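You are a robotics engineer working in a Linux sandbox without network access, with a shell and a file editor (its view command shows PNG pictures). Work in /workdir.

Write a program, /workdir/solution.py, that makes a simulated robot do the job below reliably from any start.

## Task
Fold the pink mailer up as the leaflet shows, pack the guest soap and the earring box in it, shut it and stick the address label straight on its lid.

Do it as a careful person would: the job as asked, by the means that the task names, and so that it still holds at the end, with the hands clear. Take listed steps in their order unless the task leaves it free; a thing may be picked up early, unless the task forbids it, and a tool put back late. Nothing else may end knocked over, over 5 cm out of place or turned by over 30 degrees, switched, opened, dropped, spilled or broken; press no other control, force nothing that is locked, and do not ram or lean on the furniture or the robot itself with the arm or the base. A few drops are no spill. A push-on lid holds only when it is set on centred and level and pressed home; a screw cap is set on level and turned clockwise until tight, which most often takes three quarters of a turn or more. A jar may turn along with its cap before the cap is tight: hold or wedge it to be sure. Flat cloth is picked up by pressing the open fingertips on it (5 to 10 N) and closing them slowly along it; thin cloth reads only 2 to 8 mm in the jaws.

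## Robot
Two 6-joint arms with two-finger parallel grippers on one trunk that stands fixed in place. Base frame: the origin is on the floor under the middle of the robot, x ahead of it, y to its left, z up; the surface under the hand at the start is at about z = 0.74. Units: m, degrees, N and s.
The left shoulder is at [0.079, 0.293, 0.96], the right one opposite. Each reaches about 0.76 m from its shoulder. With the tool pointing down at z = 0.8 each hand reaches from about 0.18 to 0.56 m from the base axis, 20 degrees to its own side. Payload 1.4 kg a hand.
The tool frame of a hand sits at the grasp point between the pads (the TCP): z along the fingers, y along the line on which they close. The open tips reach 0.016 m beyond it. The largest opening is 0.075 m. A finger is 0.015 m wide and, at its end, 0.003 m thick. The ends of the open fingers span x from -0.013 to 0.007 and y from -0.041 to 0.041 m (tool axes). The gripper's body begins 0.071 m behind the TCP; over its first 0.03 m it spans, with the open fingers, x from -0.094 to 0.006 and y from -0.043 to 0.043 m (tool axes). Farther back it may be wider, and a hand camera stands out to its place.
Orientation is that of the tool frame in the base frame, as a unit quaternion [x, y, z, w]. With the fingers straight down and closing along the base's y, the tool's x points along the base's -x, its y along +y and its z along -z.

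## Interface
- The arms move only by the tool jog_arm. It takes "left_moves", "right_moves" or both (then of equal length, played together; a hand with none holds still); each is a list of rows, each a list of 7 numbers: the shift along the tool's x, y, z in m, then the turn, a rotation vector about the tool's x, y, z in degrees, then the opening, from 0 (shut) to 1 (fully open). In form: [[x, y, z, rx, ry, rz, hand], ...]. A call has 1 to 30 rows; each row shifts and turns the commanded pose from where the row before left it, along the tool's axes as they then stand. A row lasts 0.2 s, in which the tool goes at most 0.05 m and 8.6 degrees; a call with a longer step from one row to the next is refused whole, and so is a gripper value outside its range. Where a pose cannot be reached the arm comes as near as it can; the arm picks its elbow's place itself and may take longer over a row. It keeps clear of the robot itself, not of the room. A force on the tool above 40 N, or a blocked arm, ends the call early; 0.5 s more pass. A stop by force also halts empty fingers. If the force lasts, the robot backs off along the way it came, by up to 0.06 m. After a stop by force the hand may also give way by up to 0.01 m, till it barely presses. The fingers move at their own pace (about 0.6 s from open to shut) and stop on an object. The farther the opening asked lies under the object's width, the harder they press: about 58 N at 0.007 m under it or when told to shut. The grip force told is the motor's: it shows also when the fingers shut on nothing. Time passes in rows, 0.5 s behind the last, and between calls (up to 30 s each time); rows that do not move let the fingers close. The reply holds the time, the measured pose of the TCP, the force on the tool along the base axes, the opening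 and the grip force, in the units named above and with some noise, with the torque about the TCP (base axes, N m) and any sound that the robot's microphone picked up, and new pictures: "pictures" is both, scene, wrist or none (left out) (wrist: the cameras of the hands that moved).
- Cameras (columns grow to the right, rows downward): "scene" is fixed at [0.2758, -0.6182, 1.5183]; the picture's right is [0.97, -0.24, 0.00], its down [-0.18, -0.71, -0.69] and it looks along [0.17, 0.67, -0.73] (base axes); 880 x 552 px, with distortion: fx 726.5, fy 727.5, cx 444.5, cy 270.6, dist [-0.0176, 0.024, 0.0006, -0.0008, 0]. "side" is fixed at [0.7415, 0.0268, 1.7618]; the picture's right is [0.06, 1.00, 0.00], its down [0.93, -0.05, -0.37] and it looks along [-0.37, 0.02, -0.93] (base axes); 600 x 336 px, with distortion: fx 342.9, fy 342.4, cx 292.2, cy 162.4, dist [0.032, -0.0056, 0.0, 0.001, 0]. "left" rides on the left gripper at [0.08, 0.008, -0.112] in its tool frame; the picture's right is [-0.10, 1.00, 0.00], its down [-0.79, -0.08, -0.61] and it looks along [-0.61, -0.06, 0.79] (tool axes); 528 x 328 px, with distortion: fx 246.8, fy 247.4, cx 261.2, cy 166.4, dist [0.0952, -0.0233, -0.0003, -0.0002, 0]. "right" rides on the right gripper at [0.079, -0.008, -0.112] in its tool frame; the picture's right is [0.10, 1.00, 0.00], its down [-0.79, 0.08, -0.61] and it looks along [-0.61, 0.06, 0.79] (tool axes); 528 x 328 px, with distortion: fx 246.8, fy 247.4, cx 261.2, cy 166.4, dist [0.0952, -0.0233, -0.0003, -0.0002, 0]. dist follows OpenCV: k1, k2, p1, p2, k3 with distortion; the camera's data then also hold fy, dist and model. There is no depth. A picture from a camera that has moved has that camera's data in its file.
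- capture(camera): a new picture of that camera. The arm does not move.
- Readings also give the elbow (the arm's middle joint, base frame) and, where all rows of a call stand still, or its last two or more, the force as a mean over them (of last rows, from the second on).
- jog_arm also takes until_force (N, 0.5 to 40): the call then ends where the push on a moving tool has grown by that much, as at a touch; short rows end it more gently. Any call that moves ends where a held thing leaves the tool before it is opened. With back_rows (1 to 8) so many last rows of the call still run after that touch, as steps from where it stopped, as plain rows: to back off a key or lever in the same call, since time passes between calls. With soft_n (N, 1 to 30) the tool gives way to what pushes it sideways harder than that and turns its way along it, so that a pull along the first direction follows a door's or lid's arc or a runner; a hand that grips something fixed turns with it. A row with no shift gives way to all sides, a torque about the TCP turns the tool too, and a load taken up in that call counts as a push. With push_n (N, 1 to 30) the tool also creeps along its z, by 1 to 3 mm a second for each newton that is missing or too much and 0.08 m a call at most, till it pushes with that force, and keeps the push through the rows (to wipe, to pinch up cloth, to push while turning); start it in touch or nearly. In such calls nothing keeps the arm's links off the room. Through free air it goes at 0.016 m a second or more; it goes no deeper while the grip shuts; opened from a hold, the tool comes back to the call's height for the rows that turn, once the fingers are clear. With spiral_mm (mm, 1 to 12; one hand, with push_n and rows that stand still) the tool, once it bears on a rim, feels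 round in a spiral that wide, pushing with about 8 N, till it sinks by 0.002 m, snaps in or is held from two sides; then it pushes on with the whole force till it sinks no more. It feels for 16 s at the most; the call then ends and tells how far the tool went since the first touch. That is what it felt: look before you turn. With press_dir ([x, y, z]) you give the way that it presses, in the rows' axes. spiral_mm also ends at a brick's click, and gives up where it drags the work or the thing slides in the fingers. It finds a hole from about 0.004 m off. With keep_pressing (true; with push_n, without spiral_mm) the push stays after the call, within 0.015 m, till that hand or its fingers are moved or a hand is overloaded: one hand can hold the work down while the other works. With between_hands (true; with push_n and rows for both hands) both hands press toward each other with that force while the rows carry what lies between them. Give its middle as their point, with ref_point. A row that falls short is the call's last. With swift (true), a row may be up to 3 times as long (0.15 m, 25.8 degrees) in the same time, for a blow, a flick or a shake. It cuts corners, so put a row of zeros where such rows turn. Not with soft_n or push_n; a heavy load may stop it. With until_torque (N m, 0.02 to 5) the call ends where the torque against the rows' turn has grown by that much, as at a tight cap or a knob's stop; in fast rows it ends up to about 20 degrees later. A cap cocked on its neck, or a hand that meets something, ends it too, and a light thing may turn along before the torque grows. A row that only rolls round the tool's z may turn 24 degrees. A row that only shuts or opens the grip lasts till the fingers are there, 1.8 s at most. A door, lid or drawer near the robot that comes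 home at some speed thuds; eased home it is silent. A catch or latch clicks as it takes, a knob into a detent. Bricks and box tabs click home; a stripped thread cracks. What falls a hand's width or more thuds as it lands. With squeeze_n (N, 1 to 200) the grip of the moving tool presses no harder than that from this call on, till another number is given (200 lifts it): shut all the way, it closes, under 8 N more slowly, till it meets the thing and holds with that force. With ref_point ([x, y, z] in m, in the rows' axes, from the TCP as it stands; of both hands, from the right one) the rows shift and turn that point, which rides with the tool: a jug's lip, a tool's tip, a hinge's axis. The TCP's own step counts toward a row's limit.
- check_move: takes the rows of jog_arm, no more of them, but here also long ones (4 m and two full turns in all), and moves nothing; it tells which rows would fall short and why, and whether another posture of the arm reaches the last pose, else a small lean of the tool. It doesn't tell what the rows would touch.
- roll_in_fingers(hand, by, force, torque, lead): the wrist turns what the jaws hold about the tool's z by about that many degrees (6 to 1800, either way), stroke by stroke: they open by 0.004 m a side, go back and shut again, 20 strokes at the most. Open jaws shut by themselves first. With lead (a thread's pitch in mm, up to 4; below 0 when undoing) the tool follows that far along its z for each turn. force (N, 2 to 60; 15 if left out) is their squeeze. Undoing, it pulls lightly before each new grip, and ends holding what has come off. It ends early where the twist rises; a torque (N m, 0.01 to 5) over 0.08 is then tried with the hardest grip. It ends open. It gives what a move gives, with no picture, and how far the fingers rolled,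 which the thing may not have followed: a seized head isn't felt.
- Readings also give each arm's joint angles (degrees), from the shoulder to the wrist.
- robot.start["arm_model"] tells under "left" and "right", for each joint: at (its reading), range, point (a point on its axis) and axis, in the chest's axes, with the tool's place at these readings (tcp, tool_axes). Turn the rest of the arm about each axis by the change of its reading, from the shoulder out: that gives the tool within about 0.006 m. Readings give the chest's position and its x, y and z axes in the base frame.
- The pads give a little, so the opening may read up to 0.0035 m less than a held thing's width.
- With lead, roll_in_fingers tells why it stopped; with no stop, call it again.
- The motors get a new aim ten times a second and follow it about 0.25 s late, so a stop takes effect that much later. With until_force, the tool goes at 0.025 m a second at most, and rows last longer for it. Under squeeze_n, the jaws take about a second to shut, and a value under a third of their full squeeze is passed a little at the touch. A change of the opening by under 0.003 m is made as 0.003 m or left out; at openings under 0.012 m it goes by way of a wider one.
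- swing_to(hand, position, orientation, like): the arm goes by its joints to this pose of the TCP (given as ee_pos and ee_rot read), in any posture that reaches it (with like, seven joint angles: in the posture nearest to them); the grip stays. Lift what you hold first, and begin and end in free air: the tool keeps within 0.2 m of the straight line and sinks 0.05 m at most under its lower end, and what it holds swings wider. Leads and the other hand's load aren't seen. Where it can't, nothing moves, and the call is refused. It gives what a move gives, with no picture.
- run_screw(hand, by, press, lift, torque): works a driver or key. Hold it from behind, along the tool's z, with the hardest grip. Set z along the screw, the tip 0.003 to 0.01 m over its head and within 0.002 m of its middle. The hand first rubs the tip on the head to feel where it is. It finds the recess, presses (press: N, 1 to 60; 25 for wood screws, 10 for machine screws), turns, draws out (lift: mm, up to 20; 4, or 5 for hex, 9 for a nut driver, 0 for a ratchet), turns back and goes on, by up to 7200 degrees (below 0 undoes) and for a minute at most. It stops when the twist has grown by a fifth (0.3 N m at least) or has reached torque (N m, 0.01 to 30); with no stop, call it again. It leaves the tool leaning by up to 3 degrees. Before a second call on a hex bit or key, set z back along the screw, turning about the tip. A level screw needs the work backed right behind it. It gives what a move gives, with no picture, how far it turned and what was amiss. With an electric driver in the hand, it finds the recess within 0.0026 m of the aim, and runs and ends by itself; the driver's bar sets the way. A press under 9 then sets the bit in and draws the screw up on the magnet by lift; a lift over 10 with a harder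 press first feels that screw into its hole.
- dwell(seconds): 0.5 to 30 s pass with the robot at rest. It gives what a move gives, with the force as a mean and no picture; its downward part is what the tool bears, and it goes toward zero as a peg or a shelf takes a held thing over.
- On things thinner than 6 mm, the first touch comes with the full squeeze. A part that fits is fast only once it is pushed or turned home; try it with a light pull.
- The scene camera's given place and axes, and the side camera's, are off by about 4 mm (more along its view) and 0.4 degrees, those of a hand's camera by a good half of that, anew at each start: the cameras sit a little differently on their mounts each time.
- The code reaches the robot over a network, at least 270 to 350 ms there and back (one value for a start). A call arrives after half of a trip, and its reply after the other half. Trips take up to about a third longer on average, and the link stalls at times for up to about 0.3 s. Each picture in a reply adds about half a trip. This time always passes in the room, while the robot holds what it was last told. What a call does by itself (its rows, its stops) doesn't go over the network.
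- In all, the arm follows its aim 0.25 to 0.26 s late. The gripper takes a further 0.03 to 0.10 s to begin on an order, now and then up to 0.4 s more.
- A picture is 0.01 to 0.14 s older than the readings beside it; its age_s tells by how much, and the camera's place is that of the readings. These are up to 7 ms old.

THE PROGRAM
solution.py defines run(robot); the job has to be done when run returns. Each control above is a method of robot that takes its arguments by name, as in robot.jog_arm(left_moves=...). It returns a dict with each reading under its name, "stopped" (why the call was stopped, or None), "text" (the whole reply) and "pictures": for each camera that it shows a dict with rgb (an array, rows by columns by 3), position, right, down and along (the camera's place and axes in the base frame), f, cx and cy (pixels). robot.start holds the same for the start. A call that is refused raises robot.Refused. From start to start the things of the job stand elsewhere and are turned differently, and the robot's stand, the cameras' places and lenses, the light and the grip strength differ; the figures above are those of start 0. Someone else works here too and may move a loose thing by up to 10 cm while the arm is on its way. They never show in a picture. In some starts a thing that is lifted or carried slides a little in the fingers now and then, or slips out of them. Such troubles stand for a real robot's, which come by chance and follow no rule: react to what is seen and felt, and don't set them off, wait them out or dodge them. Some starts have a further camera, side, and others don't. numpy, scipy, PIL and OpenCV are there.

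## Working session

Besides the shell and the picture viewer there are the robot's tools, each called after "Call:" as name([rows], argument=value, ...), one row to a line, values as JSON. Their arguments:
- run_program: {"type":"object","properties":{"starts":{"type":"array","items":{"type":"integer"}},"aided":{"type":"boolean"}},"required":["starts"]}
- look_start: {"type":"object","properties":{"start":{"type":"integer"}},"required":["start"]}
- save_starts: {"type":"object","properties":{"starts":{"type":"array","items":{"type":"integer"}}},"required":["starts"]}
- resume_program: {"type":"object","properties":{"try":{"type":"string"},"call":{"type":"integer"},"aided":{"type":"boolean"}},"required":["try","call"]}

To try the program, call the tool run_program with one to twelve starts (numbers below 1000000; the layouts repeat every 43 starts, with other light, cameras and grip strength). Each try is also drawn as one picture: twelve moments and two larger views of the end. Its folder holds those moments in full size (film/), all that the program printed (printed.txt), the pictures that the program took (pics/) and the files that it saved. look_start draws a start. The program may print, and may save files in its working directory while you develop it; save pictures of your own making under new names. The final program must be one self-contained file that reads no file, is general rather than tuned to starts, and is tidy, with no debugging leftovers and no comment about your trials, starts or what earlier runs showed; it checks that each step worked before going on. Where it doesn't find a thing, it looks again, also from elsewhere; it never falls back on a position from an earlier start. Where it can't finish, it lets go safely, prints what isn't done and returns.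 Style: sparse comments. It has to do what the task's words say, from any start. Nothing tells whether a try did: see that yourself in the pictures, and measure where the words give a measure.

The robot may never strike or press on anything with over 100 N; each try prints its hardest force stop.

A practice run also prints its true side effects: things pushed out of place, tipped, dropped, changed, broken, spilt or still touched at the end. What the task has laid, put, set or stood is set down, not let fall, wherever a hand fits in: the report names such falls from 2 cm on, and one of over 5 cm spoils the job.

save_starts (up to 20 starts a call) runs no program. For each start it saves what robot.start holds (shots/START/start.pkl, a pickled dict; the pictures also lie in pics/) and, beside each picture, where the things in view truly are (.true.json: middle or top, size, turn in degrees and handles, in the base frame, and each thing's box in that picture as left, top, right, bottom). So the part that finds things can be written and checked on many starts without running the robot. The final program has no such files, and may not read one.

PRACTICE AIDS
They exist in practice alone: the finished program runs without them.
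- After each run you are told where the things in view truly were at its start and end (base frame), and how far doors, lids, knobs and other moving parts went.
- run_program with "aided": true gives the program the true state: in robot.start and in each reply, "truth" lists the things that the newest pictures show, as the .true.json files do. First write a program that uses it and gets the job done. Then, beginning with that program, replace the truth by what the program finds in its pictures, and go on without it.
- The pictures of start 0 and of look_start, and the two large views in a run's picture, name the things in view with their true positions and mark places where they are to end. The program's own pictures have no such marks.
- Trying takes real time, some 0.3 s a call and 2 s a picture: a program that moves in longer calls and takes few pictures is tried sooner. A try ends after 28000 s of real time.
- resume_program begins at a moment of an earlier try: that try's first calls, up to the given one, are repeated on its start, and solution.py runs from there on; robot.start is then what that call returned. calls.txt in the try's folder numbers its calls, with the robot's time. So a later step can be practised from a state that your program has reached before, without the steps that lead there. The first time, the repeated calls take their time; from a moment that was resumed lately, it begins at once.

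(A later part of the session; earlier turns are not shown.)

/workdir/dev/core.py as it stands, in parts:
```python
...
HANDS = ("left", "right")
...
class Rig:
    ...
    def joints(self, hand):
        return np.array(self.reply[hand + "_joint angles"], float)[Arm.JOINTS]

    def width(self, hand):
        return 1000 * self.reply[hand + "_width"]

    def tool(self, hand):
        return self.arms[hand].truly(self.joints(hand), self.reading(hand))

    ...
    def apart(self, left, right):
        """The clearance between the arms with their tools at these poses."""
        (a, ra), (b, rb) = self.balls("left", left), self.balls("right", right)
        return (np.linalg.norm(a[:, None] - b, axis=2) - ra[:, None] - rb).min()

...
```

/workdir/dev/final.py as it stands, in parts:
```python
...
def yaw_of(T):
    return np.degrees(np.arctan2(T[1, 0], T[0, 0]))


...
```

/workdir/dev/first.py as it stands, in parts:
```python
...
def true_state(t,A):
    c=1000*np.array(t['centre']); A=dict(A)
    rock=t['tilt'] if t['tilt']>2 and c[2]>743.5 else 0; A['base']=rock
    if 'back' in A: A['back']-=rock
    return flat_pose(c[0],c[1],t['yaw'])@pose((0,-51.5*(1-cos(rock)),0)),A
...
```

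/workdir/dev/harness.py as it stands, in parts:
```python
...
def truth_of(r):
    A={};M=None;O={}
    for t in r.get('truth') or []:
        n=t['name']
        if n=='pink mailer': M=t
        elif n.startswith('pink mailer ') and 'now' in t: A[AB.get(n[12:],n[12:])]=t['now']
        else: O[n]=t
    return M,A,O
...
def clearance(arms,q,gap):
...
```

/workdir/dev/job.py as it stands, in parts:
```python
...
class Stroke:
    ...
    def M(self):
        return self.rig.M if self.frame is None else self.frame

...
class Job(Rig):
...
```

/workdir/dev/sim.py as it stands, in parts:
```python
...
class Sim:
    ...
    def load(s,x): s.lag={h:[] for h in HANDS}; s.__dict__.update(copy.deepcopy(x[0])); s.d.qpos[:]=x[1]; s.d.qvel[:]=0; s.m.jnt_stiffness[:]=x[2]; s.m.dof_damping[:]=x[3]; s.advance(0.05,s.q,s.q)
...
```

```bash
cd /workdir && cat > /tmp/ap.py <<'EOF'
import sys,pickle,glob; sys.path.insert(0,'/workdir/dev')
from first import *
for d in sorted(sum((glob.glob(f'/workdir/runs/{a}*') for a in sys.argv[1:]),[])):
    L=pickle.load(open(f'{d}/log.pkl','rb')); S=pickle.load(open(f'{d}/states.pkl','rb'))
    out=[]
    for i,e in enumerate(L):
        if not (e['tag'].startswith('lay_label') or e['tag'].startswith('watch') and L[i-1]['tag'].startswith('lay_label')): continue
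        st=pickle.loads(S[e['n']]); j=Job.__new__(Job); j.__dict__.update(st); j.reply=e
        q={h:j.joints(h) for h in HANDS}
        c=clearance(j.arms,q,{h:j.width(h) for h in HANDS})
        out.append(f"{j.apart(j.tool('left'),j.tool('right')):.0f}"+('!' if any('out of reach' in k for k in e) else '')+(f"{c}" if c[0]<45 else ''))
    if out: print(d[-12:],*out[:12])
EOF
python3 /tmp/ap.py 061 060; sed -n 560,690p dev/core.py
```

```text
060_start184 359 250 261 267 73 68 67 97 95 401 399
060_start186 348 246 255 262 59 52 52 81 82 392 388
060_start187 351 240 249 254 54 51 51 82 83 391 390
060_start192 345 245 254 257 69 58 57 79 81 385 384
060_start193 341 248 258 264 66 56 55 81 84 383 379
060_start196 147 67 77 80 59 46 43(44, 'finger', 'tip') 73 81 176 163
060_start197 140 85 91 98 70 50 49 73 90 169 161
060_start198 342 240 252 259 55 46 45(44, 'finger', 'tip') 71 73 383 381
060_start199 129 79 87 94 69 56 56 84 92 168 160
060_start200 363 251 263 268 72 62 62 91 91 406 404
061_start201 358 248 258 263 69 65 64 96 98 399 398
061_start202 358 249 260 264 69 57 56 77 78 394 392
061_start203 133 62 69 73 46 36(33, 'finger', 'tip') 36(31, 'finger', 'tip') 65 73 168 159
061_start204 152 60 66 71 55 39(37, 'finger', 'tip') 38(33, 'finger', 'tip') 70 79 180 175
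061_start206 154 66 77 78 61 48 47 69 81 173 171
061_start207 355 253 264 270 72 65 64 92 92 396 393
061_start208 117 53!(25, 'finger', 'j4') 37! 37! 39! 37! 36!
061_start209 173 79 86 92 58 38(38, 'finger', 'tip') 38(35, 'finger', 'tip') 65 76 200 192
061_start210 138 61 71 74 60 35(35, 'finger', 'tip') 33(28, 'finger', 'tip') 67 79 163 153
061_start211 360 256 268 275 74 62 62 87 88 402 398
061_start212 353 242 253 259 53 45 44(41, 'finger', 'tip') 73 71 393 390

    def joints_near(self, T, near, tip):
        """As joints_for, but where that fails the tool may turn a little about its tip."""
        def miss(q):
            C = self.forward(q + self.error)
            return np.r_[at(C, tip) - at(T, tip), 0.3 * rotvec(C[:3, :3] @ T[:3, :3].T)]

        try:
            return self.joints_for(T, near)
        except Unreachable:
            low, high = self.limits[:, 0] + (1, 1, 20, 1, 1, 1), self.limits[:, 1] - 1
            fit = least_squares(miss, np.clip(near, low, high), bounds=(low, high), max_nfev=25)
            if np.linalg.norm(fit.fun) > 4.5:
                raise
            return fit.x

    def room(self, q):
        """How far the wrist, the gripper and its camera stay from the robot's own base."""
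        T, points, _ = self.chain(q)
        parts = np.r_[points[3:], at(T, [(88, 0, -124), (-72, 24, -93), (-72, -24, -93)])]
        beyond = np.maximum(parts[:, [0, 2]] - (180, 863), 0)
        return (np.linalg.norm(beyond, axis=1) - (38, 36, 33, 20, 24, 24)).min()

    def hull(self, q):
        """Balls (centres, radii) that cover the hand and the forearm."""
        T, points, _ = self.chain(q)
        hand = np.array([(-1, 0, 12, 6), (-12, 0, -20, 18), (-18, 0, -55, 28), (-55, 0, -60, 24), (88, 0, -124, 20),
                         (40, 0, -124, 10), (-43, 0, -120, 33), *((x, y, -93, 24) for x in (-16, -72) for y in (-24, 24))])
        links = [a + s * (b - a) for a, b in zip(points[2:], points[3:]) for s in (0.25, 0.5, 0.75, 1)]
        return np.r_[at(T, hand[:, :3]), links], np.r_[hand[:, 3], [37] * len(links)]

    def strain(self, q, force, tip, moment):
        """How far the soft joints' aim has to lead for the tool's tip to exert that force and moment."""
        T, points, axes = self.chain(q + self.error)
        return np.degrees((np.cross(axes, at(T, tip) - points) @ force / 1000 + axes @ moment) / self.STIFFNESS)

    def truly(self, q, reading):
        return self.forward(q + self.error) @ inv(self.forward(q)) @ reading


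class Calibration:
    """Finds each arm's joint errors and camera seat from its pictures of the blank and of its own fingers."""

    def __init__(self, arms):
        self.arms = arms
        self.seat = {h: (np.diag([1 / 2.3 ** 2] * 3 + [1 / 0.3 ** 2] * 3), np.zeros(6)) for h in HANDS}
        self.sights, self.places, self.priors = [], [], []

    def new_place(self, M, spread):
        self.places.append(M)
        self.priors.append((M, 1 / np.asarray(spread, float) ** 2))

    def add_fingers(self, hand, view, reading):
        T0 = inv(view.T) @ reading
        T, info, good = view.fit(T0, FINGERS, (9, 5, 3), [2.3] * 3 + [0.3] * 3, fingers=True)
        if good.sum() > 20:
            H, b = self.seat[hand]
            self.seat[hand] = (H + info / 8, b + info / 8 @ offset(T0 @ inv(T)))

    def add(self, hand, q, given, T, info):
        floor = carried(pose((0, 0, 130)))
        floor = floor @ np.diag([0.6 ** 2] * 3 + [0.2 ** 2] * 3) @ floor.T
        weight = np.linalg.inv(np.linalg.inv(info / 6 + 1e-6 * np.eye(6)) + floor)
        self.sights.append((hand, q, given, T, weight, len(self.places) - 1))

    def solve(self):
        size = 25 + 3 * len(self.places)
        for turn_no in range(4):
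            H, b = np.zeros((size, size)), np.zeros(size)
            for k, hand in enumerate(HANDS):
                arm, (seat, pull) = self.arms[hand], self.seat[hand]
                joints, mount = slice(12 * k, 12 * k + 6), slice(12 * k + 6, 12 * k + 12)
                H[joints, joints] = np.diag(1 / vec(1, 2, 2.5, 3, 3, 3) ** 2)
                b[joints] = -H[joints, joints] @ arm.error
                H[mount, mount] = seat
                b[mount] = pull - seat @ offset(arm.mount)
            H[24, 24] = 1 / 1.5 ** 2
            b[24] = (TABLE - self.places[0][2, 3]) * H[24, 24]
            for i, (M, (M0, weight)) in enumerate(zip(self.places, self.priors)):
                place = slice(25 + 3 * i, 28 + 3 * i)
                H[place, place] = np.diag(weight)
                b[place] = weight * offset(inv(M) @ M0)[[0, 1, 5]]
            self.misfit = []
            for hand, q, given, T, weight, i in self.sights:
                arm, k = self.arms[hand], HANDS.index(hand)
                C = arm.truly(q, given) @ arm.mount
                _, points, axes = arm.chain(q + arm.error)
                local = carried(inv(C))
                J = np.zeros((6, size))
                J[:, 12 * k:12 * k + 6] = local @ np.c_[np.radians(np.cross(points, axes)), axes].T
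                J[:, 12 * k + 6:12 * k + 12] = np.eye(6)
                J[:, [25 + 3 * i, 26 + 3 * i, 27 + 3 * i, 24]] = -carried(inv(C) @ self.places[i])[:, [0, 1, 5, 2]]
                e = offset(inv(C) @ self.places[i] @ inv(T))
                self.misfit.append(e @ weight @ e)
                if turn_no > 1:
                    weight = weight / (1 + self.misfit[-1] / 25)
                H += J.T @ weight @ J
                b += J.T @ weight @ e
            x = np.linalg.solve(H, b)
            for k, hand in enumerate(HANDS):
                self.arms[hand].error = self.arms[hand].error + x[12 * k:12 * k + 6]
                self.arms[hand].mount = self.arms[hand].mount @ nudge(x[12 * k + 6:12 * k + 12])
            for i, (dx, dy, turn) in enumerate(x[25:].reshape(-1, 3)):
                self.places[i] = self.places[i] @ nudge(vec(dx, dy, x[24], 0, 0, turn))
        return self.places[-1]


def table_grid(centre, half, cell, height):
    x = np.arange(-half, half + cell / 2, cell)
    gx, gy = np.meshgrid(centre[0] + x, centre[1] + x)
    return np.stack([gx, gy, np.full_like(gx, TABLE + height)], -1)


def rectangle(x, y):
    return [(-x, -y), (x, -y), (x, y), (-x, y)]


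def evidence(view, kind, grid, height=0):
    """Per cell of the grid, whether a block of that kind and height stands there."""
    marks = view.marks(kind)
    return np.min([np.nan_to_num(view.from_above(marks, grid + z * Z)) for z in {0, height}], 0)


def match(seen, grid, shapes, yaws, border=20):
    """The best score and pose of the shapes on a map of evidence."""
    cell = grid[0, 1, 0] - grid[0, 0, 0]
    half = int((max(np.linalg.norm(shape, axis=1).max() for shape in shapes) + border) / cell) + 1
    padded = np.pad(seen, half).astype(np.float32)
    best = (-np.inf,)
    for yaw in yaws:
        mask = np.zeros((2 * half + 1,) * 2, np.uint8)
```

```bash
cd /workdir && python3 dev/show.py 061_start206 8-70 | sed 's/soap([^)]*) //; s/box([^)]*) //' | cut -c1-200; grep -E "label fit" runs/061_*/log.txt | awk -F: '!s[$1]++'
```

```text
== 061_start206

8 24s seek:1178 l[339 99 200] F[-2 4 -2] w0 M(-6,-6,-1)  | find soap 0.76 [ 0 -5  0] | find box 0.76 [-4  1 -2] | find label 0.87 [1 9 0]
9 27s retreat:299 M(-6,-6,-1)  | seeF 0.94 0.0s [0 1 0]
## prepare 27s [397.7 -55.3] 67 242.0 [ 720.1 -117.9]
10 31s take:913 l[339 82 44] F[0 0 2] w75 M(-5,-7,-1)  | find soap 0.85 [ 1 -2  0]
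11 33s take:925 l[337 81 9] F[0 0 3] w75 M(-5,-7,-1) 
12 37s take:927 l[338 81 8] F[0 0 2] w45 M(-5,-7,-1) 
13 39s bear:936 l[337 81 35] F[1 0 -3] w45 M(-5,-7,-1) 
14 42s bear:936 l[350 152 9] F[0 0 3] w45 M(-5,-7,-1) 
15 44s put:944 l[350 151 9] F[0 2 0] w54 M(-5,-7,-1) 
16 46s park:964 l[349 150 49] F[1 0 -3] w54 M(-5,-7,-1) 
17 50s retreat:299 l[169 113 167] F[-1 -2 -1] w0 M(-5,-7,-1)  | seeF 0.94 0.0s [0 1 0]
18 54s slide:1072 l[104 168 4] F[-1 4 11] w0 r[-48 -74 4] F[-2 3 8] w0 M(-6,-7,-1) 
19 57s watch:249 l[121 149 2] F[-3 3 2] w0 r[-42 -78 3] F[6 -3 11] w0 M(-23,-3,25) 
20 62s locate:234 l[121 149 2] F[-2 3 2] w0 r[-42 -78 3] F[5 -2 11] w0 M(-23,-3,25)  | see 0.96 0.3s [0 4 0]
23 65s slide:1091 l[193 64 15] F[0 0 -2] w0 r[-54 -70 15] F[0 0 -2] w0 M(-5,-9,-1) 
24 68s retreat:299 l[146 144 167] F[0 -3 0] w0 M(-5,-9,-1)  | seeF 0.94 0.0s [-2  1  1]
25 72s take:913 l[358 2 46] F[-4 9 0] w75 M(-3,-7,-1)  | find box 0.80 [ 1 -1  0]
26 74s take:925 l[354 10 10] F[-3 8 2] w75 M(-3,-7,-1) 
27 78s take:927 l[354 10 8] F[4 -6 1] w49 M(-3,-7,-1) 
28 80s bear:936 l[354 10 32] F[2 -1 -2] w49 M(-3,-7,-1) 
29 82s bear:936 l[423 75 9] F[0 1 2] w49 M(-3,-7,-1) 
30 85s put:944 l[422 75 9] F[2 -2 0] w59 M(-3,-7,-1) 
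31 87s park:964 l[423 74 51] F[0 0 -3] w59 M(-3,-7,-1) 
32 91s retreat:299 l[147 144 165] F[0 1 -1] w0 M(-3,-7,-1)  | seeF 0.94 0.0s [-1  0  1]
33 95s slide:1072 l[103 166 3] F[0 4 10] w0 r[-49 -74 3] F[-1 3 10] w0 M(-3,-7,-1) 
34 98s watch:249 l[122 150 3] F[-3 3 1] w0 r[-45 -77 3] F[5 -3 10] w0 M(-17,-4,20) 
35 102s locate:234 l[122 150 3] F[-3 3 1] w0 r[-45 -77 3] F[4 -4 10] w0 M(-17,-4,20)  | see 0.93 0.3s [-1  3  0]
38 106s slide:1091 l[184 82 14] F[0 0 -2] w0 r[-54 -70 16] F[2 -2 -3] w0 M(-2,-10,-0) 
39 109s retreat:299 l[113 172 166] F[2 -3 1] w0 r[-166 -122 167] F[2 -2 1] w0 M(-2,-10,-0)  | seeF 0.95 0.0s [-2  1  0]
40 113s slide:1072 l[102 164 3] F[0 1 8] w0 r[-51 -75 3] F[-1 1 11] w0 M(-1,-8,-1) 
41 116s watch:249 l[124 151 3] F[-5 3 1] w0 r[-42 -79 3] F[6 -1 10] w0 M(-18,1,26) 
42 120s locate:234 l[124 151 3] F[-4 2 1] w0 r[-43 -79 3] F[6 -2 10] w0 M(-19,1,26)  | see 1.00 0.3s [-1  2  0]
45 124s slide:1091 l[196 60 14] F[0 0 -3] w0 r[-57 -72 15] F[0 0 -3] w0 M(-0,-9,-1) 
46 127s retreat:299 l[81 189 166] F[2 -2 1] w0 r[-142 -148 165] F[2 -2 1] w0 M(-0,-9,-1)  | seeF 0.95 0.0s [-1 -1  0]
47 131s slide:1072 l[103 163 3] F[0 0 8] w0 r[-51 -75 3] F[2 0 16] w0 M(0,-7,-1) 
48 135s watch:249 l[126 151 2] F[-5 2 1] w0 r[-44 -82 3] F[5 -3 12] w0 M(-22,-1,26) 
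49 139s locate:234 l[126 151 2] F[-4 2 2] w0 r[-44 -82 3] F[5 -2 11] w0 M(-23,-1,26)  | see 0.95 0.3s [-2  2  0]
52 142s slide:1091 l[204 59 14] F[2 0 -2] w0 r[-53 -73 14] F[1 0 -3] w0 M(2,-9,-1) 
53 146s retreat:299 l[58 198 166] F[3 -2 1] w0 r[-122 -163 167] F[2 -1 0] w0 M(2,-9,-1)  | seeF 0.96 0.0s [-2 -1  0]
54 150s slide:1072 l[103 162 2] F[-2 2 10] w0 r[-53 -76 3] F[-3 -1 15] w0 M(1,-7,-1) 
55 154s watch:249 l[126 153 1] F[-7 2 0] w0 r[-47 -83 3] F[7 -3 13] w0 M(-23,-0,27) 
56 158s locate:234 l[126 153 1] F[-4 2 1] w0 r[-47 -83 3] F[6 -4 13] w0 M(-24,-0,27)  | see 0.99 0.2s [-2  1  0]
59 161s slide:1091 l[208 58 15] F[5 -4 -2] w0 r[-54 -73 14] F[0 1 -2] w0 M(3,-9,-1) 
60 165s retreat:299 l[32 202 165] F[3 -2 2] w0 r[-101 -178 166] F[4 0 0] w0 M(3,-9,-1)  | seeF 0.93 0.0s [ 0 -1  0]
61 168s take:913 l[177 295 44] F[0 0 2] w75 M(1,-7,-1)  | find soap 0.89 [-1 -3  1]
62 171s take:925 l[175 294 7] F[-1 1 2] w75 M(1,-7,-1) 
63 175s take:927 l[176 294 6] F[-1 1 3] w45 M(1,-7,-1) 
64 177s bear:936 l[176 294 34] F[-1 0 -4] w45 M(1,-7,-1) 
65 179s bear:936 l[188 329 7] F[0 0 2] w45 M(1,-7,-1) 
66 182s put:944 l[189 330 8] F[-1 1 -2] w54 M(1,-7,-1) 
67 183s park:964 l[190 329 50] F[0 -1 -2] w54 M(1,-7,-1) 
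68 188s retreat:299 l[32 200 167] F[0 1 0] w0 r[-102 -177 166] F[-2 1 -2] w0 M(1,-7,-1)  | seeF 0.93 0.0s [-1 -1  0]
69 192s slide:1072 l[102 162 2] F[-1 0 10] w0 r[-53 -77 3] F[-3 0 15] w0 M(2,-7,-1) 
70 195s watch:249 l[126 153 1] F[-7 2 1] w0 r[-46 -83 3] F[4 -4 13] w0 M(-18,1,24) 
runs/061_start201/log.txt:   label fit [ 3.7 -3.6  1.2] true [ 0.7  2.  -0.4]
runs/061_start202/log.txt:   label fit [-0.  -0.2 -1.6] true [ 1.5  2.  -0.3]
runs/061_start203/log.txt:   label fit [ 6.9 -3.5  1.6] true [ 4.8 -0.9 -0.1]
runs/061_start204/log.txt:   label fit [ 4.7 -7.   0.1] true [ 5.9 -5.7 -1. ]
runs/061_start206/log.txt:   label fit [  6.6 -13.8  -3.7] true [ 6.9 -9.8 -3.5]
runs/061_start207/log.txt:   label fit [ 2.6 -1.2 -2.5] true [ 2.8  2.5 -1.3]
runs/061_start209/log.txt:   label fit [ 2.3 -3.8  0.5] true [ 0.6 -3.3  0. ]
runs/061_start210/log.txt:   label fit [ 2.7 -2.7  2. ] true [6.  0.1 2. ]
runs/061_start211/log.txt:   label fit [-0.6 -4.8 -2.9] true [ 3.   1.4 -0.4]
runs/061_start212/log.txt:   label fit [ 1.1 -4.1 -0.8] true [ 1.   1.8 -0.9]
```

```bash
cd /workdir && python3 dev/show.py 061_start206 70-128 | sed 's/soap([^)]*) //; s/box([^)]*) //' | cut -c1-200 | grep -v retreat; python3 dev/show.py 061_start206 305-345 | sed 's/soap([^)]*) //; s/box([^)]*) //' | cut -c1-200 | grep -E "label"
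```

```text
== 061_start206

70 195s watch:249 l[126 153 1] F[-7 2 1] w0 r[-46 -83 3] F[4 -4 13] w0 M(-18,1,24) 
71 200s locate:234 l[126 153 1] F[-6 0 0] w0 r[-46 -83 3] F[5 -4 12] w0 M(-18,1,24)  | see 0.97 0.3s [-3  0  1]
74 203s slide:1091 l[200 68 13] F[0 0 -2] w0 r[-55 -73 15] F[-1 1 -3] w0 M(5,-8,-1) 
76 211s slide:1072 l[102 161 2] F[1 -1 9] w0 r[-53 -77 3] F[-3 -1 18] w0 M(4,-7,-1) 
77 215s watch:249 l[126 154 0] F[-8 0 1] w0 r[-47 -84 4] F[4 -6 15] w0 M(-18,2,24) 
78 219s locate:234 l[126 154 0] F[-6 0 2] w0 r[-48 -84 4] F[3 -5 14] w0 M(-19,2,24)  | see 1.02 0.3s [-3  0  0]
81 222s slide:1091 l[204 70 14] F[-2 1 -2] w0 r[-52 -74 14] F[0 1 -3] w0 M(7,-7,-1) 
83 230s take:913 l[74 324 42] F[0 1 3] w75 M(5,-7,-1)  | find soap 0.87 [ 0 -2 -1]
84 232s take:925 l[70 326 6] F[-1 0 2] w75 M(5,-7,-1) 
85 236s take:927 l[71 326 5] F[3 0 3] w45 M(5,-7,-1) 
86 238s bear:936 l[70 326 32] F[0 0 -4] w45 M(5,-7,-1) 
87 240s bear:936 l[121 323 5] F[-4 0 0] w45 M(5,-7,-1) 
88 243s put:944 l[120 323 5] F[-1 1 0] w54 M(5,-7,-1) 
89 245s park:964 l[123 322 49] F[0 0 -3] w54 M(5,-7,-1) 
91 253s slide:1072 l[40 231 2] F[-3 1 12] w0 r[108 -73 4] F[2 2 13] w0 M(5,-6,-1) 
92 258s watch:249 l[67 235 -1] F[-7 -3 1] w0 r[110 -68 4] F[4 7 10] w0 M(-5,-34,20) 
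93 262s locate:234 l[67 235 -1] F[-5 -1 1] w0 r[110 -69 4] F[3 6 9] w0 M(-5,-34,20)  | see 0.82 0.3s [-5 -2  0]
96 265s slide:1091 l[174 224 13] F[3 1 -2] w0 r[107 -76 15] F[0 -1 -3] w0 M(11,-3,-0) 
98 273s slide:1072 l[-48 231 2] F[-4 -1 16] w0 r[107 -73 4] F[1 2 12] w0 M(6,-4,-1) 
99 278s watch:249 l[-24 243 0] F[-3 -2 1] w0 r[109 -67 4] F[2 5 9] w0 M(-9,-34,23) 
100 282s locate:234 l[-24 243 0] F[-2 1 0] w0 r[109 -67 4] F[2 6 9] w0 M(-9,-34,23)  | see 0.27 0.3s [ 29  23 -23]
103 287s watch:249 l[-81 217 -3] F[-14 -5 14] w0 r[110 -67 3] F[4 5 12] w0 M(-12,-70,41) 
104 291s locate:234 l[-81 217 -3] F[-13 -5 14] w0 r[110 -67 3] F[3 5 11] w0 M(-12,-70,40)  | see 0.00 0.3s [ 62  42 -41]
TROUBLE the mailer is not to be seen ['bring_blank:1129', 'slide:1085', 'watch:250', 'locate:43']
108 300s locate:234 l[-204 15 163] F[1 2 0] w0 r[185 -88 165] F[0 2 0] w0 M(-14,-72,40)  | seeF 0.93 0.3s [-2 -1  0]
111 306s slide:1072 l[-45 229 2] F[-3 -1 10] w0 r[106 -77 3] F[-2 -3 14] w0 M(9,-2,-1) 
112 311s watch:249 l[-54 228 -2] F[-3 5 9] w0 r[113 -72 3] F[6 4 14] w0 M(-4,-42,26) 
113 315s locate:234 l[-54 228 -2] F[-3 3 9] w0 r[113 -72 3] F[6 4 14] w0 M(-4,-42,26)  | see 0.46 0.2s [ 30  34 -27]
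116 318s watch:249 l[-82 206 -4] F[-15 -10 20] w0 r[111 -73 3] F[7 1 12] w0 M(-8,-57,32) 
117 323s locate:234 l[-82 206 -4] F[-14 -9 19] w0 r[111 -73 3] F[5 0 13] w0 M(-8,-57,32)  | see 0.00 0.2s [ 46  42 -33]
TROUBLE the mailer is not to be seen ['bring_blank:1129', 'slide:1085', 'watch:250', 'locate:43']
121 332s locate:234 l[-207 -11 162] F[0 1 0] w0 r[196 -64 164] F[-1 3 0] w0 M(-11,-58,32)  | seeF 0.91 0.3s [-1 -2  0]
TROUBLE bring blank failed: the mailer is not to be seen ['arrange:1226', 'until:1197']
## FAILED arrange
125 339s slide:1072 l[-108 159 1] F[-2 -4 18] w0 r[183 0 4] F[-2 -5 12] w0 M(9,2,-0) 
126 344s watch:249 l[-100 172 2] F[-4 -5 5] w0 r[181 5 3] F[-1 6 11] w0 M(4,-10,11)  | see 0.81 0.0s [ 1 -3  0]
127 347s slide:1091 l[-59 205 12] F[-1 0 -1] w0 r[184 -14 15] F[0 0 -2] w0 M(8,6,-0) 
316 962s take_label:1312 l[-341 76 169] F[0 3 0] w75 r[267 -236 140] F[-2 -3 1] w0 M(10,1,-1)  | find label 0.88 [2 1 0]
317 967s take_label:1320 r[199 -238 76] F[0 -1 3] w24 M(10,1,-1) T=88
318 970s take_label:1321 r[232 -238 72] F[-3 2 -3] w24 M(10,1,-1) 
319 972s take_label:1324 r[232 -236 74] F[-2 0 -3] w24 M(10,1,-1) 
320 974s take_label:1326 r[232 -235 79] F[-7 -1 0] w0 M(10,1,-1) label(266,-237,78,-44,t0) 
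321 977s take_label:1327 r[235 -231 83] F[-1 0 -3] w0 M(10,1,-1) label(268,-233,84,-44,t0) 
322 980s take_label:1329 r[241 -230 105] F[-1 0 -1] w0 M(10,1,-1) label(273,-230,94,-42,t21) 
323 983s take_label:1332 r[231 -235 128] F[3 -2 2] w0 M(10,1,-1) label(263,-239,115,-47,t24) 
324 986s lay_label:1340 r[-2 -22 124] F[3 -5 2] w0 M(10,1,-1) label(27,-2,109,-4,t30) 
325 990s watch:249 l[-196 28 194] F[-1 -3 -1] w0 r[-2 -22 124] F[2 -3 3] w0 M(10,1,-1) label(26,-2,109,-4,t30)  | see 0.97 0.0s [-2 -3  0] RT:81/93
326 992s lay_label:1343 r[-3 -23 90] F[2 -3 3] w0 M(11,2,-1) label(28,-0,79,-1,t27) 
327 994s lay_label:1344 r[-3 -23 90] F[2 -5 11] w0 M(11,3,-1) label(28,-3,80,-4,t26) 
328 997s lay_label:1348 l[48 26 100] F[8 7 1] w0 M(11,3,-1) 
329 999s lay_label:1349 l[47 24 64] F[-7 -5 6] w0 M(11,3,-1) label(26,-4,82,-3,t40) 
330 1001s lay_label:1350 r[-3 -22 93] F[1 -4 10] w9 M(11,3,-1) label(26,-4,81,-3,t39) 
331 1004s lay_label:1352 r[-28 -39 86] F[4 0 6] w10 M(11,3,-1) label(27,-6,73,-3,t15) 
332 1006s lay_label:1354 l[52 24 89] F[-2 -1 -1] w0 M(11,3,-1) label(27,-9,62,-3,t3) 
333 1009s lay_label:1355 l[-341 75 169] F[1 3 0] w75 M(11,3,-1,t1) 
334 1011s lay_label:1356 r[-36 -52 105] F[2 1 -3] w10 M(11,2,-1) 
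336 1018s smooth_label:1359 r[242 -254 169] F[2 3 0] w75 M(10,1,-1) 
337 1026s smooth_label:1366 l[48 0 66] F[5 2 0] w0 M(10,1,-1) label(27,-10,61,-3,t3) 
338 1033s smooth_label:1366 l[-6 4 74] F[1 1 -2] w0 M(10,1,-1) 
339 1036s smooth_label:1366 l[24 5 113] F[0 0 -2] w0 M(10,1,-1) 
340 1039s retreat:299 r[122 -152 197] F[0 1 1] w0 M(10,1,-1)  | seeF 0.95 0.2s [-1 -2  1] RT:81/93 RI:99/86 | find label 0.84 [ 0 -4  0] | label fit [  6.6 -13.8  -3.7] true [ 6.9 -9.8 -3.5] | find la
TROUBLE the label is 15 mm off and turned by -4 degrees ['label:1387']
## FAILED label
```

```bash
cd /workdir && cat dev/pics.py; python3 dev/pics.py 061_start206 327:r 329:l 331:r 332:l s=1.0; for d in runs/061_*; do python3 dev/show.py $(basename $d) 'lay_label:134[49]|lay_label:1354' | sed 's/soap([^)]*) //; s/box([^)]*) //' | cut -c1-110 | grep lay_ | cut -d' ' -f4- | sed 's/ [A-Za-z]*=.*//; s/M([^)]*)//' | tr '\n' '|'; echo; done; ls runs/061_start206/film
```

```text
"pics.py RUN n:cam n:cam ... [s=scale] [w=cols]"
import sys,pickle,numpy as np,cv2
L={e['n']:e for e in pickle.load(open(f'/workdir/runs/{sys.argv[1]}/log.pkl','rb'))}; o=dict(a.split('=') for a in sys.argv[2:] if '=' in a); sc=float(o.get('s',1)); ims=[]
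for a in sys.argv[2:]:
    if '=' in a: continue
    n,c=a.split(':'); c={'l':'left','r':'right','s':'scene','d':'side'}[c]; p=L[int(n)]['pictures'].get(c)
    im=np.zeros((328,528,3),np.uint8) if p is None else np.ascontiguousarray(p['rgb']); im=cv2.resize(im,(int(528*sc),int(328*sc)),interpolation=cv2.INTER_CUBIC if sc>1 else cv2.INTER_AREA); cv2.putText(im,a,(4,14),0,.5,(255,255,0),1); ims.append(im)
W=int(o.get('w',3)); ims+=[ims[0]*0]*(-len(ims)%W); cv2.imwrite('/workdir/out/a.png',np.vstack([np.hstack(ims[i:i+W]) for i in range(0,len(ims),W)])[...,::-1])
r[49 -21 75] F[0 -3 2] w0  label(22,1,70,-1,t9)|l[-7 20 71] F[1 2 11] w0  label(22,0,69,0,t11) |l[-4 20 92] F[-1 0 -2] w0  label(22,-1,61,-1,t3) |
r[53 -18 75] F[-1 -2 3] w0  label(22,2,68,-0,t4)|l[-8 21 63] F[-4 -1 9] w0  label(23,2,68,-0,t7) |l[-3 20 84] F[0 1 -3] w0  |
r[-2 -19 77] F[4 -2 3] w0  label(27,1,70,-1,t11)|l[22 22 68] F[1 4 11] w0  label(27,1,70,-0,t22) |l[25 25 89] F[4 7 0] w0  label(27,-1,61,1,t3) |
r[-9 -18 76] F[0 0 3] w0  label(24,-2,75,1,t14)|l[-7 22 68] F[1 2 9] w0  label(24,-2,74,3,t26) |l[-3 25 91] F[0 -2 -2] w0  label(24,-5,63,-0,t3) |

r[-3 -23 90] F[2 -5 11] w0  label(28,-3,80,-4,t26)|l[47 24 64] F[-7 -5 6] w0  label(26,-4,82,-3,t40) |l[52 24 89] F[-2 -1 -1] w0  label(27,-9,62,-3,t3) |
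r[51 -18 74] F[-2 -2 4] w0  label(23,1,71,-2,t10)|l[-8 22 70] F[-2 -1 9] w0  label(23,1,71,-0,t12) |l[-2 21 91] F[0 0 -3] w0  |

r[-8 -19 72] F[3 -1 2] w0  label(22,-3,70,0,t10)|l[22 20 67] F[-4 -7 10] w0  label(22,-3,69,0,t19) |l[26 25 90] F[-2 -6 -1] w0  label(23,-5,61,0,t3) |
r[-6 -18 81] F[4 -3 2] w0  label(27,4,74,0,t16)|l[18 17 66] F[-6 -8 6] w0  label(26,4,76,2,t34) |l[26 25 92] F[-3 -4 -1] w0  label(27,1,62,2,t1) |
r[49 -20 75] F[-1 -3 2] w0  label(21,0,71,-0,t10)|l[-8 20 66] F[2 2 10] w0  label(22,1,71,1,t13) |l[-4 20 87] F[1 -1 -3] w0  |
r[51 -19 74] F[-1 -2 3] w0  label(21,1,70,0,t9)|l[-4 20 66] F[0 1 10] w0  label(21,1,70,1,t12) |l[-1 20 85] F[1 0 -3] w0  label(22,-1,61,-1,t3) |
00_0s.png
01_33s.png
02_68s.png
03_103s.png
04_150s.png
05_215s.png
06_311s.png
07_440s.png
08_647s.png
09_758s.png
10_896s.png
11_1041s.png
```

View /workdir/out/a.png

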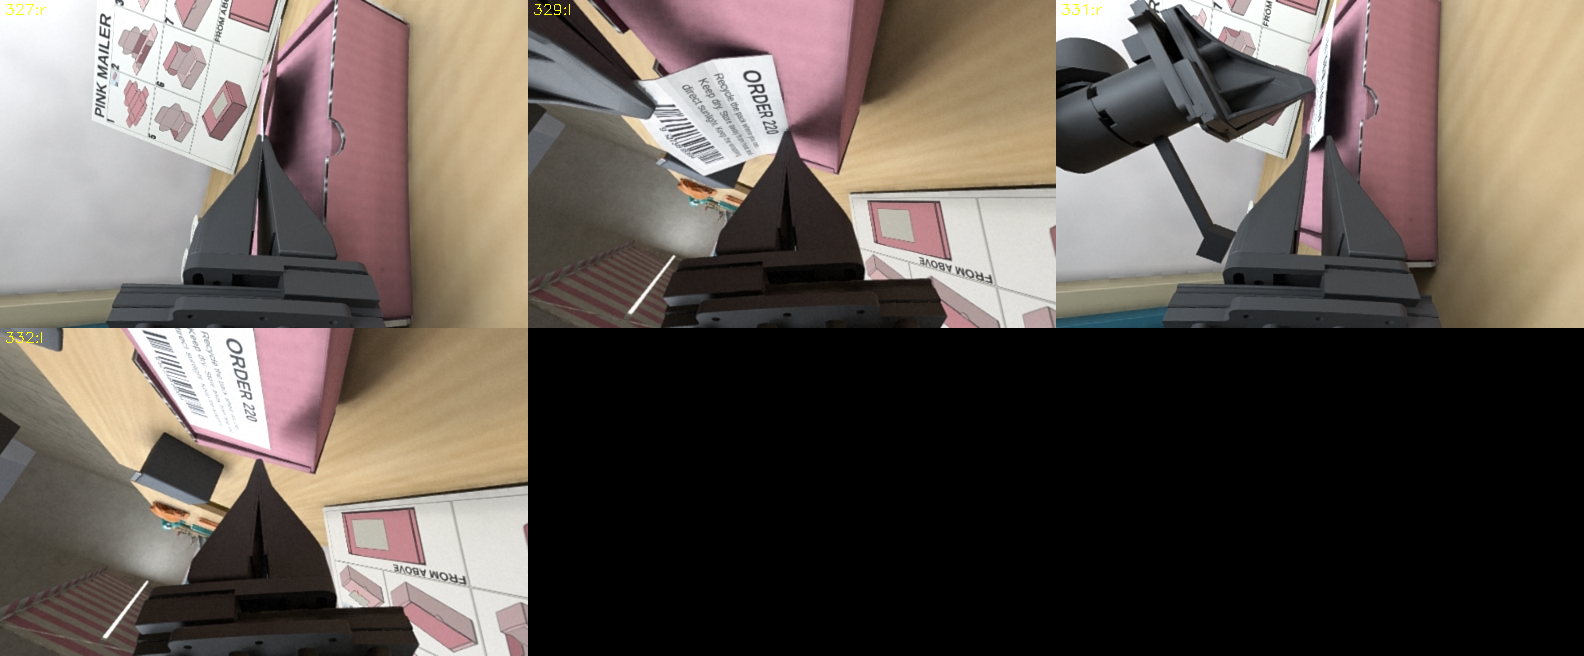

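```bash
cd /workdir && cat > /tmp/rail.py <<'EOF'
import sys,pickle,glob; sys.path.insert(0,'/workdir/dev')
from first import *
B=np.array([(x,y,z) for x in np.linspace(-94,6,21) for y in (-43,-21,0,21,43) for z in (-71,-86,-101)])
for d in sorted(sum((glob.glob(f'/workdir/runs/{a}*') for a in sys.argv[1:]),[])):
    L=pickle.load(open(f'{d}/log.pkl','rb')); S=pickle.load(open(f'{d}/states.pkl','rb'))
    es=[e for e in L if e['tag'].startswith('lay_label')]
    if len(es)<5 or any('out of reach' in k for k in es[1]): continue
    e=es[2]; st=pickle.loads(S[e['n']]); j=Job.__new__(Job); j.__dict__.update(st); j.reply=e
    t=truth_of(e)[0]; M=j.bias@true_state(t,{})[0] if t else j.M
    T=inv(M)@j.tool('right'); P=at(T,B); dd=abs(P-(0,0,0))-(94,53,64); dist=np.linalg.norm(np.maximum(dd,0),axis=1)+np.minimum(dd.max(1),0); k=dist.argmin()
    R=j.label_axes
    print(d[-12:],'tip',at(T,TIP).round(),'dist',dist[k].round(),B[k],P[k].round(),'z',R[:,2].round(2),'x',R[:,0].round(2),'M',j.M[:2,3].round(),round(yaw_of(j.M)),'feeder',j.feeder[:2,3].round(),round(yaw_of(j.feeder)))
EOF
python3 /tmp/rail.py 059 060 061
```

```text
Traceback (most recent call last):
  File "/tmp/rail.py", line 11, in <module>
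    R=j.label_axes
      ^^^^^^^^^^^^
AttributeError: 'Job' object has no attribute 'label_axes'
```

```bash
cd /workdir && python3 /tmp/rail.py 060 061 2>&1 | cut -c1-200
```

```text
060_start184 tip [ 49. -25.  77.] dist 46.0 [-29. -21. -71.] [117. -89.  82.] z [-0.5  0.8 -0.3] x [-0.9 -0.5  0.2] M [419.   6.] -57 feeder [ 361. -398.] -88
060_start186 tip [ 48. -19.  76.] dist 49.0 [-39. -21. -71.] [108. -95.  86.] z [-0.3  0.9 -0.4] x [-1.  -0.2  0.1] M [412.   3.] -41 feeder [ 351. -412.] -56
060_start187 tip [ 49. -20.  75.] dist 50.0 [-39. -21. -71.] [108. -97.  85.] z [-0.3  0.9 -0.4] x [-1.  -0.2  0.1] M [412.   5.] -42 feeder [ 285. -470.] -63
060_start192 tip [ 52. -16.  74.] dist 56.0 [-44. -21. -71.] [  96. -103.   88.] z [ 0.   0.9 -0.4] x [-1.  0.  0.] M [421.  13.] -35 feeder [ 617. -231.] -62
060_start193 tip [ 47. -18.  76.] dist 60.0 [-49. -21. -71.] [  95. -106.   91.] z [ 0.   0.9 -0.4] x [-1.  0.  0.] M [410.   5.] -27 feeder [ 594. -444.] -77
060_start196 tip [ -7. -24.  84.] dist 27.0 [-69.  21. -71.] [-109.  -69.   79.] z [ 0.5  0.8 -0.3] x [ 0.9 -0.5  0.2] M [452.   5.] -73 feeder [ 423. -395.] -107
060_start197 tip [ -7. -14.  76.] dist 55.0 [-89.  21. -71.] [ -96. -102.   90.] z [ 0.   0.9 -0.4] x [1. 0. 0.] M [459.  48.] -89 feeder [ 539. -269.] -125
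060_start198 tip [ 53. -19.  70.] dist 57.0 [-39. -21. -71.] [  92. -107.   84.] z [ 0.   0.9 -0.4] x [-1.  0.  0.] M [417.   6.] -29 feeder [ 401. -369.] -65
060_start199 tip [ -7. -18.  76.] dist 37.0 [-79.  21. -71.] [-106.  -83.   81.] z [ 0.3  0.9 -0.4] x [ 1.  -0.2  0.1] M [449.  51.] -77 feeder [ 446. -254.] -108
060_start200 tip [ 47. -20.  74.] dist 40.0 [-29. -21. -71.] [116. -83.  78.] z [-0.5  0.8 -0.3] x [-0.9 -0.5  0.2] M [420.   7.] -55 feeder [ 369. -413.] -95
061_start201 tip [ 46. -20.  76.] dist 41.0 [-29. -21. -71.] [115. -84.  81.] z [-0.5  0.8 -0.3] x [-0.9 -0.5  0.2] M [419.   4.] -55 feeder [ 422. -317.] -85
061_start202 tip [ 52. -16.  76.] dist 58.0 [-44. -21. -71.] [  96. -104.   91.] z [ 0.   0.9 -0.4] x [-1.  0.  0.] M [419.   6.] -36 feeder [ 312. -481.] -64
061_start203 tip [ -6. -22.  77.] dist 41.0 [-79.  21. -71.] [-104.  -89.   82.] z [ 0.3  0.9 -0.4] x [ 1.  -0.2  0.1] M [450.   6.] -89 feeder [ 416. -371.] -123
061_start204 tip [ -9. -21.  75.] dist 65.0 [-84.  21. -71.] [ -92. -106.  102.] z [ 0.   0.9 -0.5] x [1. 0. 0.] M [417.   5.] -96 feeder [ 559. -320.] -115
061_start206 tip [ -5. -27.  90.] dist 13.0 [-54.  43. -71.] [-104.  -61.   55.] z [ 0.7  0.7 -0.3] x [ 0.7 -0.7  0.3] M [452.   2.] -61 feeder [ 378. -347.] -104
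061_start207 tip [ 49. -18.  74.] dist 48.0 [-39. -21. -71.] [108. -94.  84.] z [-0.3  0.9 -0.4] x [-1.  -0.2  0.1] M [413.   7.] -42 feeder [ 527. -297.] -83
061_start209 tip [-10. -21.  73.] dist 62.0 [  6.  21. -71.] [  -2. -109.   89.] z [ 0.   0.9 -0.4] x [1. 0. 0.] M [455.   2.] -91 feeder [ 572. -403.] -116
061_start210 tip [-10. -21.  81.] dist 26.0 [-64.  21. -71.] [-107.  -71.   78.] z [ 0.5  0.8 -0.3] x [ 0.9 -0.5  0.2] M [456.   7.] -74 feeder [ 459. -412.] -103
061_start211 tip [ 47. -20.  75.] dist 50.0 [-39. -21. -71.] [107. -96.  85.] z [-0.3  0.9 -0.4] x [-1.  -0.2  0.1] M [417.   8.] -40 feeder [ 439. -435.] -88
061_start212 tip [ 49. -19.  75.] dist 49.0 [-39. -21. -71.] [109. -95.  84.] z [-0.3  0.9 -0.4] x [-1.  -0.2  0.1] M [416.   3.] -41 feeder [ 461. -285.] -74
```

```bash
cd /workdir && sed -i 's/^B=.*/B=np.array([(x,y,-85) for x in np.linspace(-90,0,7) for y in (-62,62)])/; s/T=inv(M)@j.tool(.right.); P=at(T,B)/T=inv(M)@j.tool("right"); T=pose(Z*(75-at(T,TIP)[2]))@T; P=at(T,B)/' /tmp/rail.py && python3 /tmp/rail.py 060 061 2>&1 | cut -c1-88
```

```text
060_start184 tip [ 49. -25.  75.] dist 70.0 [-30. -62. -85.] [ 125. -115.   47.] z [-0.5
060_start186 tip [ 48. -19.  75.] dist 73.0 [-45. -62. -85.] [ 118. -122.   52.] z [-0.3
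060_start187 tip [ 49. -20.  75.] dist 75.0 [-45. -62. -85.] [ 117. -124.   52.] z [-0.3
060_start192 tip [ 52. -16.  75.] dist 80.0 [-45. -62. -85.] [  97. -133.   58.] z [ 0. 
060_start193 tip [ 47. -18.  75.] dist 82.0 [  0. -62. -85.] [  46. -135.   58.] z [ 0. 
060_start196 tip [ -7. -24.  75.] dist 48.0 [-75.  62. -85.] [-121.  -93.   35.] z [ 0.5
060_start197 tip [ -7. -14.  75.] dist 78.0 [-90.  62. -85.] [ -97. -130.   56.] z [ 0. 
060_start198 tip [ 53. -19.  75.] dist 83.0 [-45. -62. -85.] [  98. -136.   58.] z [ 0. 
060_start199 tip [ -7. -18.  75.] dist 61.0 [-75.  62. -85.] [-106. -113.   48.] z [ 0.3
060_start200 tip [ 47. -20.  75.] dist 64.0 [-30. -62. -85.] [ 124. -110.   47.] z [-0.5
061_start201 tip [ 46. -20.  75.] dist 65.0 [-30. -62. -85.] [ 124. -111.   47.] z [-0.5
061_start202 tip [ 52. -16.  75.] dist 80.0 [-45. -62. -85.] [  97. -133.   58.] z [ 0. 
061_start203 tip [ -6. -22.  75.] dist 66.0 [-75.  62. -85.] [-103. -118.   47.] z [ 0.3
061_start204 tip [ -9. -21.  75.] dist 87.0 [-75.  62. -85.] [ -83. -140.   74.] z [ 0. 
061_start206 tip [ -5. -27.  75.] dist 31.0 [-60.  62. -85.] [-118.  -73.   24.] z [ 0.7
061_start207 tip [ 49. -18.  75.] dist 72.0 [-45. -62. -85.] [ 117. -122.   52.] z [-0.3
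061_start209 tip [-10. -21.  75.] dist 86.0 [  0.  62. -85.] [  -8. -139.   59.] z [ 0. 
061_start210 tip [-10. -21.  75.] dist 49.0 [-60.  62. -85.] [-110.  -99.   40.] z [ 0.5
061_start211 tip [ 47. -20.  75.] dist 74.0 [-45. -62. -85.] [ 117. -123.   51.] z [-0.3
061_start212 tip [ 49. -19.  75.] dist 73.0 [-45. -62. -85.] [ 118. -122.   51.] z [-0.3
```

```bash
cd /workdir && sed -i 's/^B=.*/B=np.array([(x,s*y,z) for x,y,z in ((-30,16,-25),(-45,22,-42),(-60,28,-58),(-75,34,-72)) for s in (-1,1)])/' /tmp/rail.py && python3 /tmp/rail.py 060 061 2>&1 | cut -c1-88 | sort -k7 -n | awk '{print}' | sed 's/tip \[[^]]*\]//' | sort -k3 -n | head -12
```

```text
061_start206  dist -8.0 [-45  22 -42] [-77. -42.  56.] z [ 0.7  0.7 
060_start196  dist 3.0 [-30  16 -25] [-52. -49.  67.] z [ 0.5  0.8 -
060_start200  dist 4.0 [-30 -16 -25] [ 93. -45.  68.] z [-0.5  0.8 -
061_start210  dist 4.0 [-45  22 -42] [-76. -56.  66.] z [ 0.5  0.8 -
060_start184  dist 5.0 [-30 -16 -25] [ 94. -50.  69.] z [-0.5  0.8 -
061_start201  dist 5.0 [-30 -16 -25] [ 92. -45.  69.] z [-0.5  0.8 -
060_start186  dist 9.0 [-30 -16 -25] [ 87. -55.  73.] z [-0.3  0.9 -
060_start187  dist 9.0 [-30 -16 -25] [ 88. -56.  73.] z [-0.3  0.9 -
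060_start199  dist 9.0 [-30  16 -25] [-46. -53.  73.] z [ 0.3  0.9 -
061_start207  dist 9.0 [-30 -16 -25] [ 88. -54.  73.] z [-0.3  0.9 -
061_start211  dist 9.0 [-30 -16 -25] [ 86. -56.  73.] z [-0.3  0.9 -
061_start212  dist 9.0 [-30 -16 -25] [ 88. -54.  73.] z [-0.3  0.9 -
```

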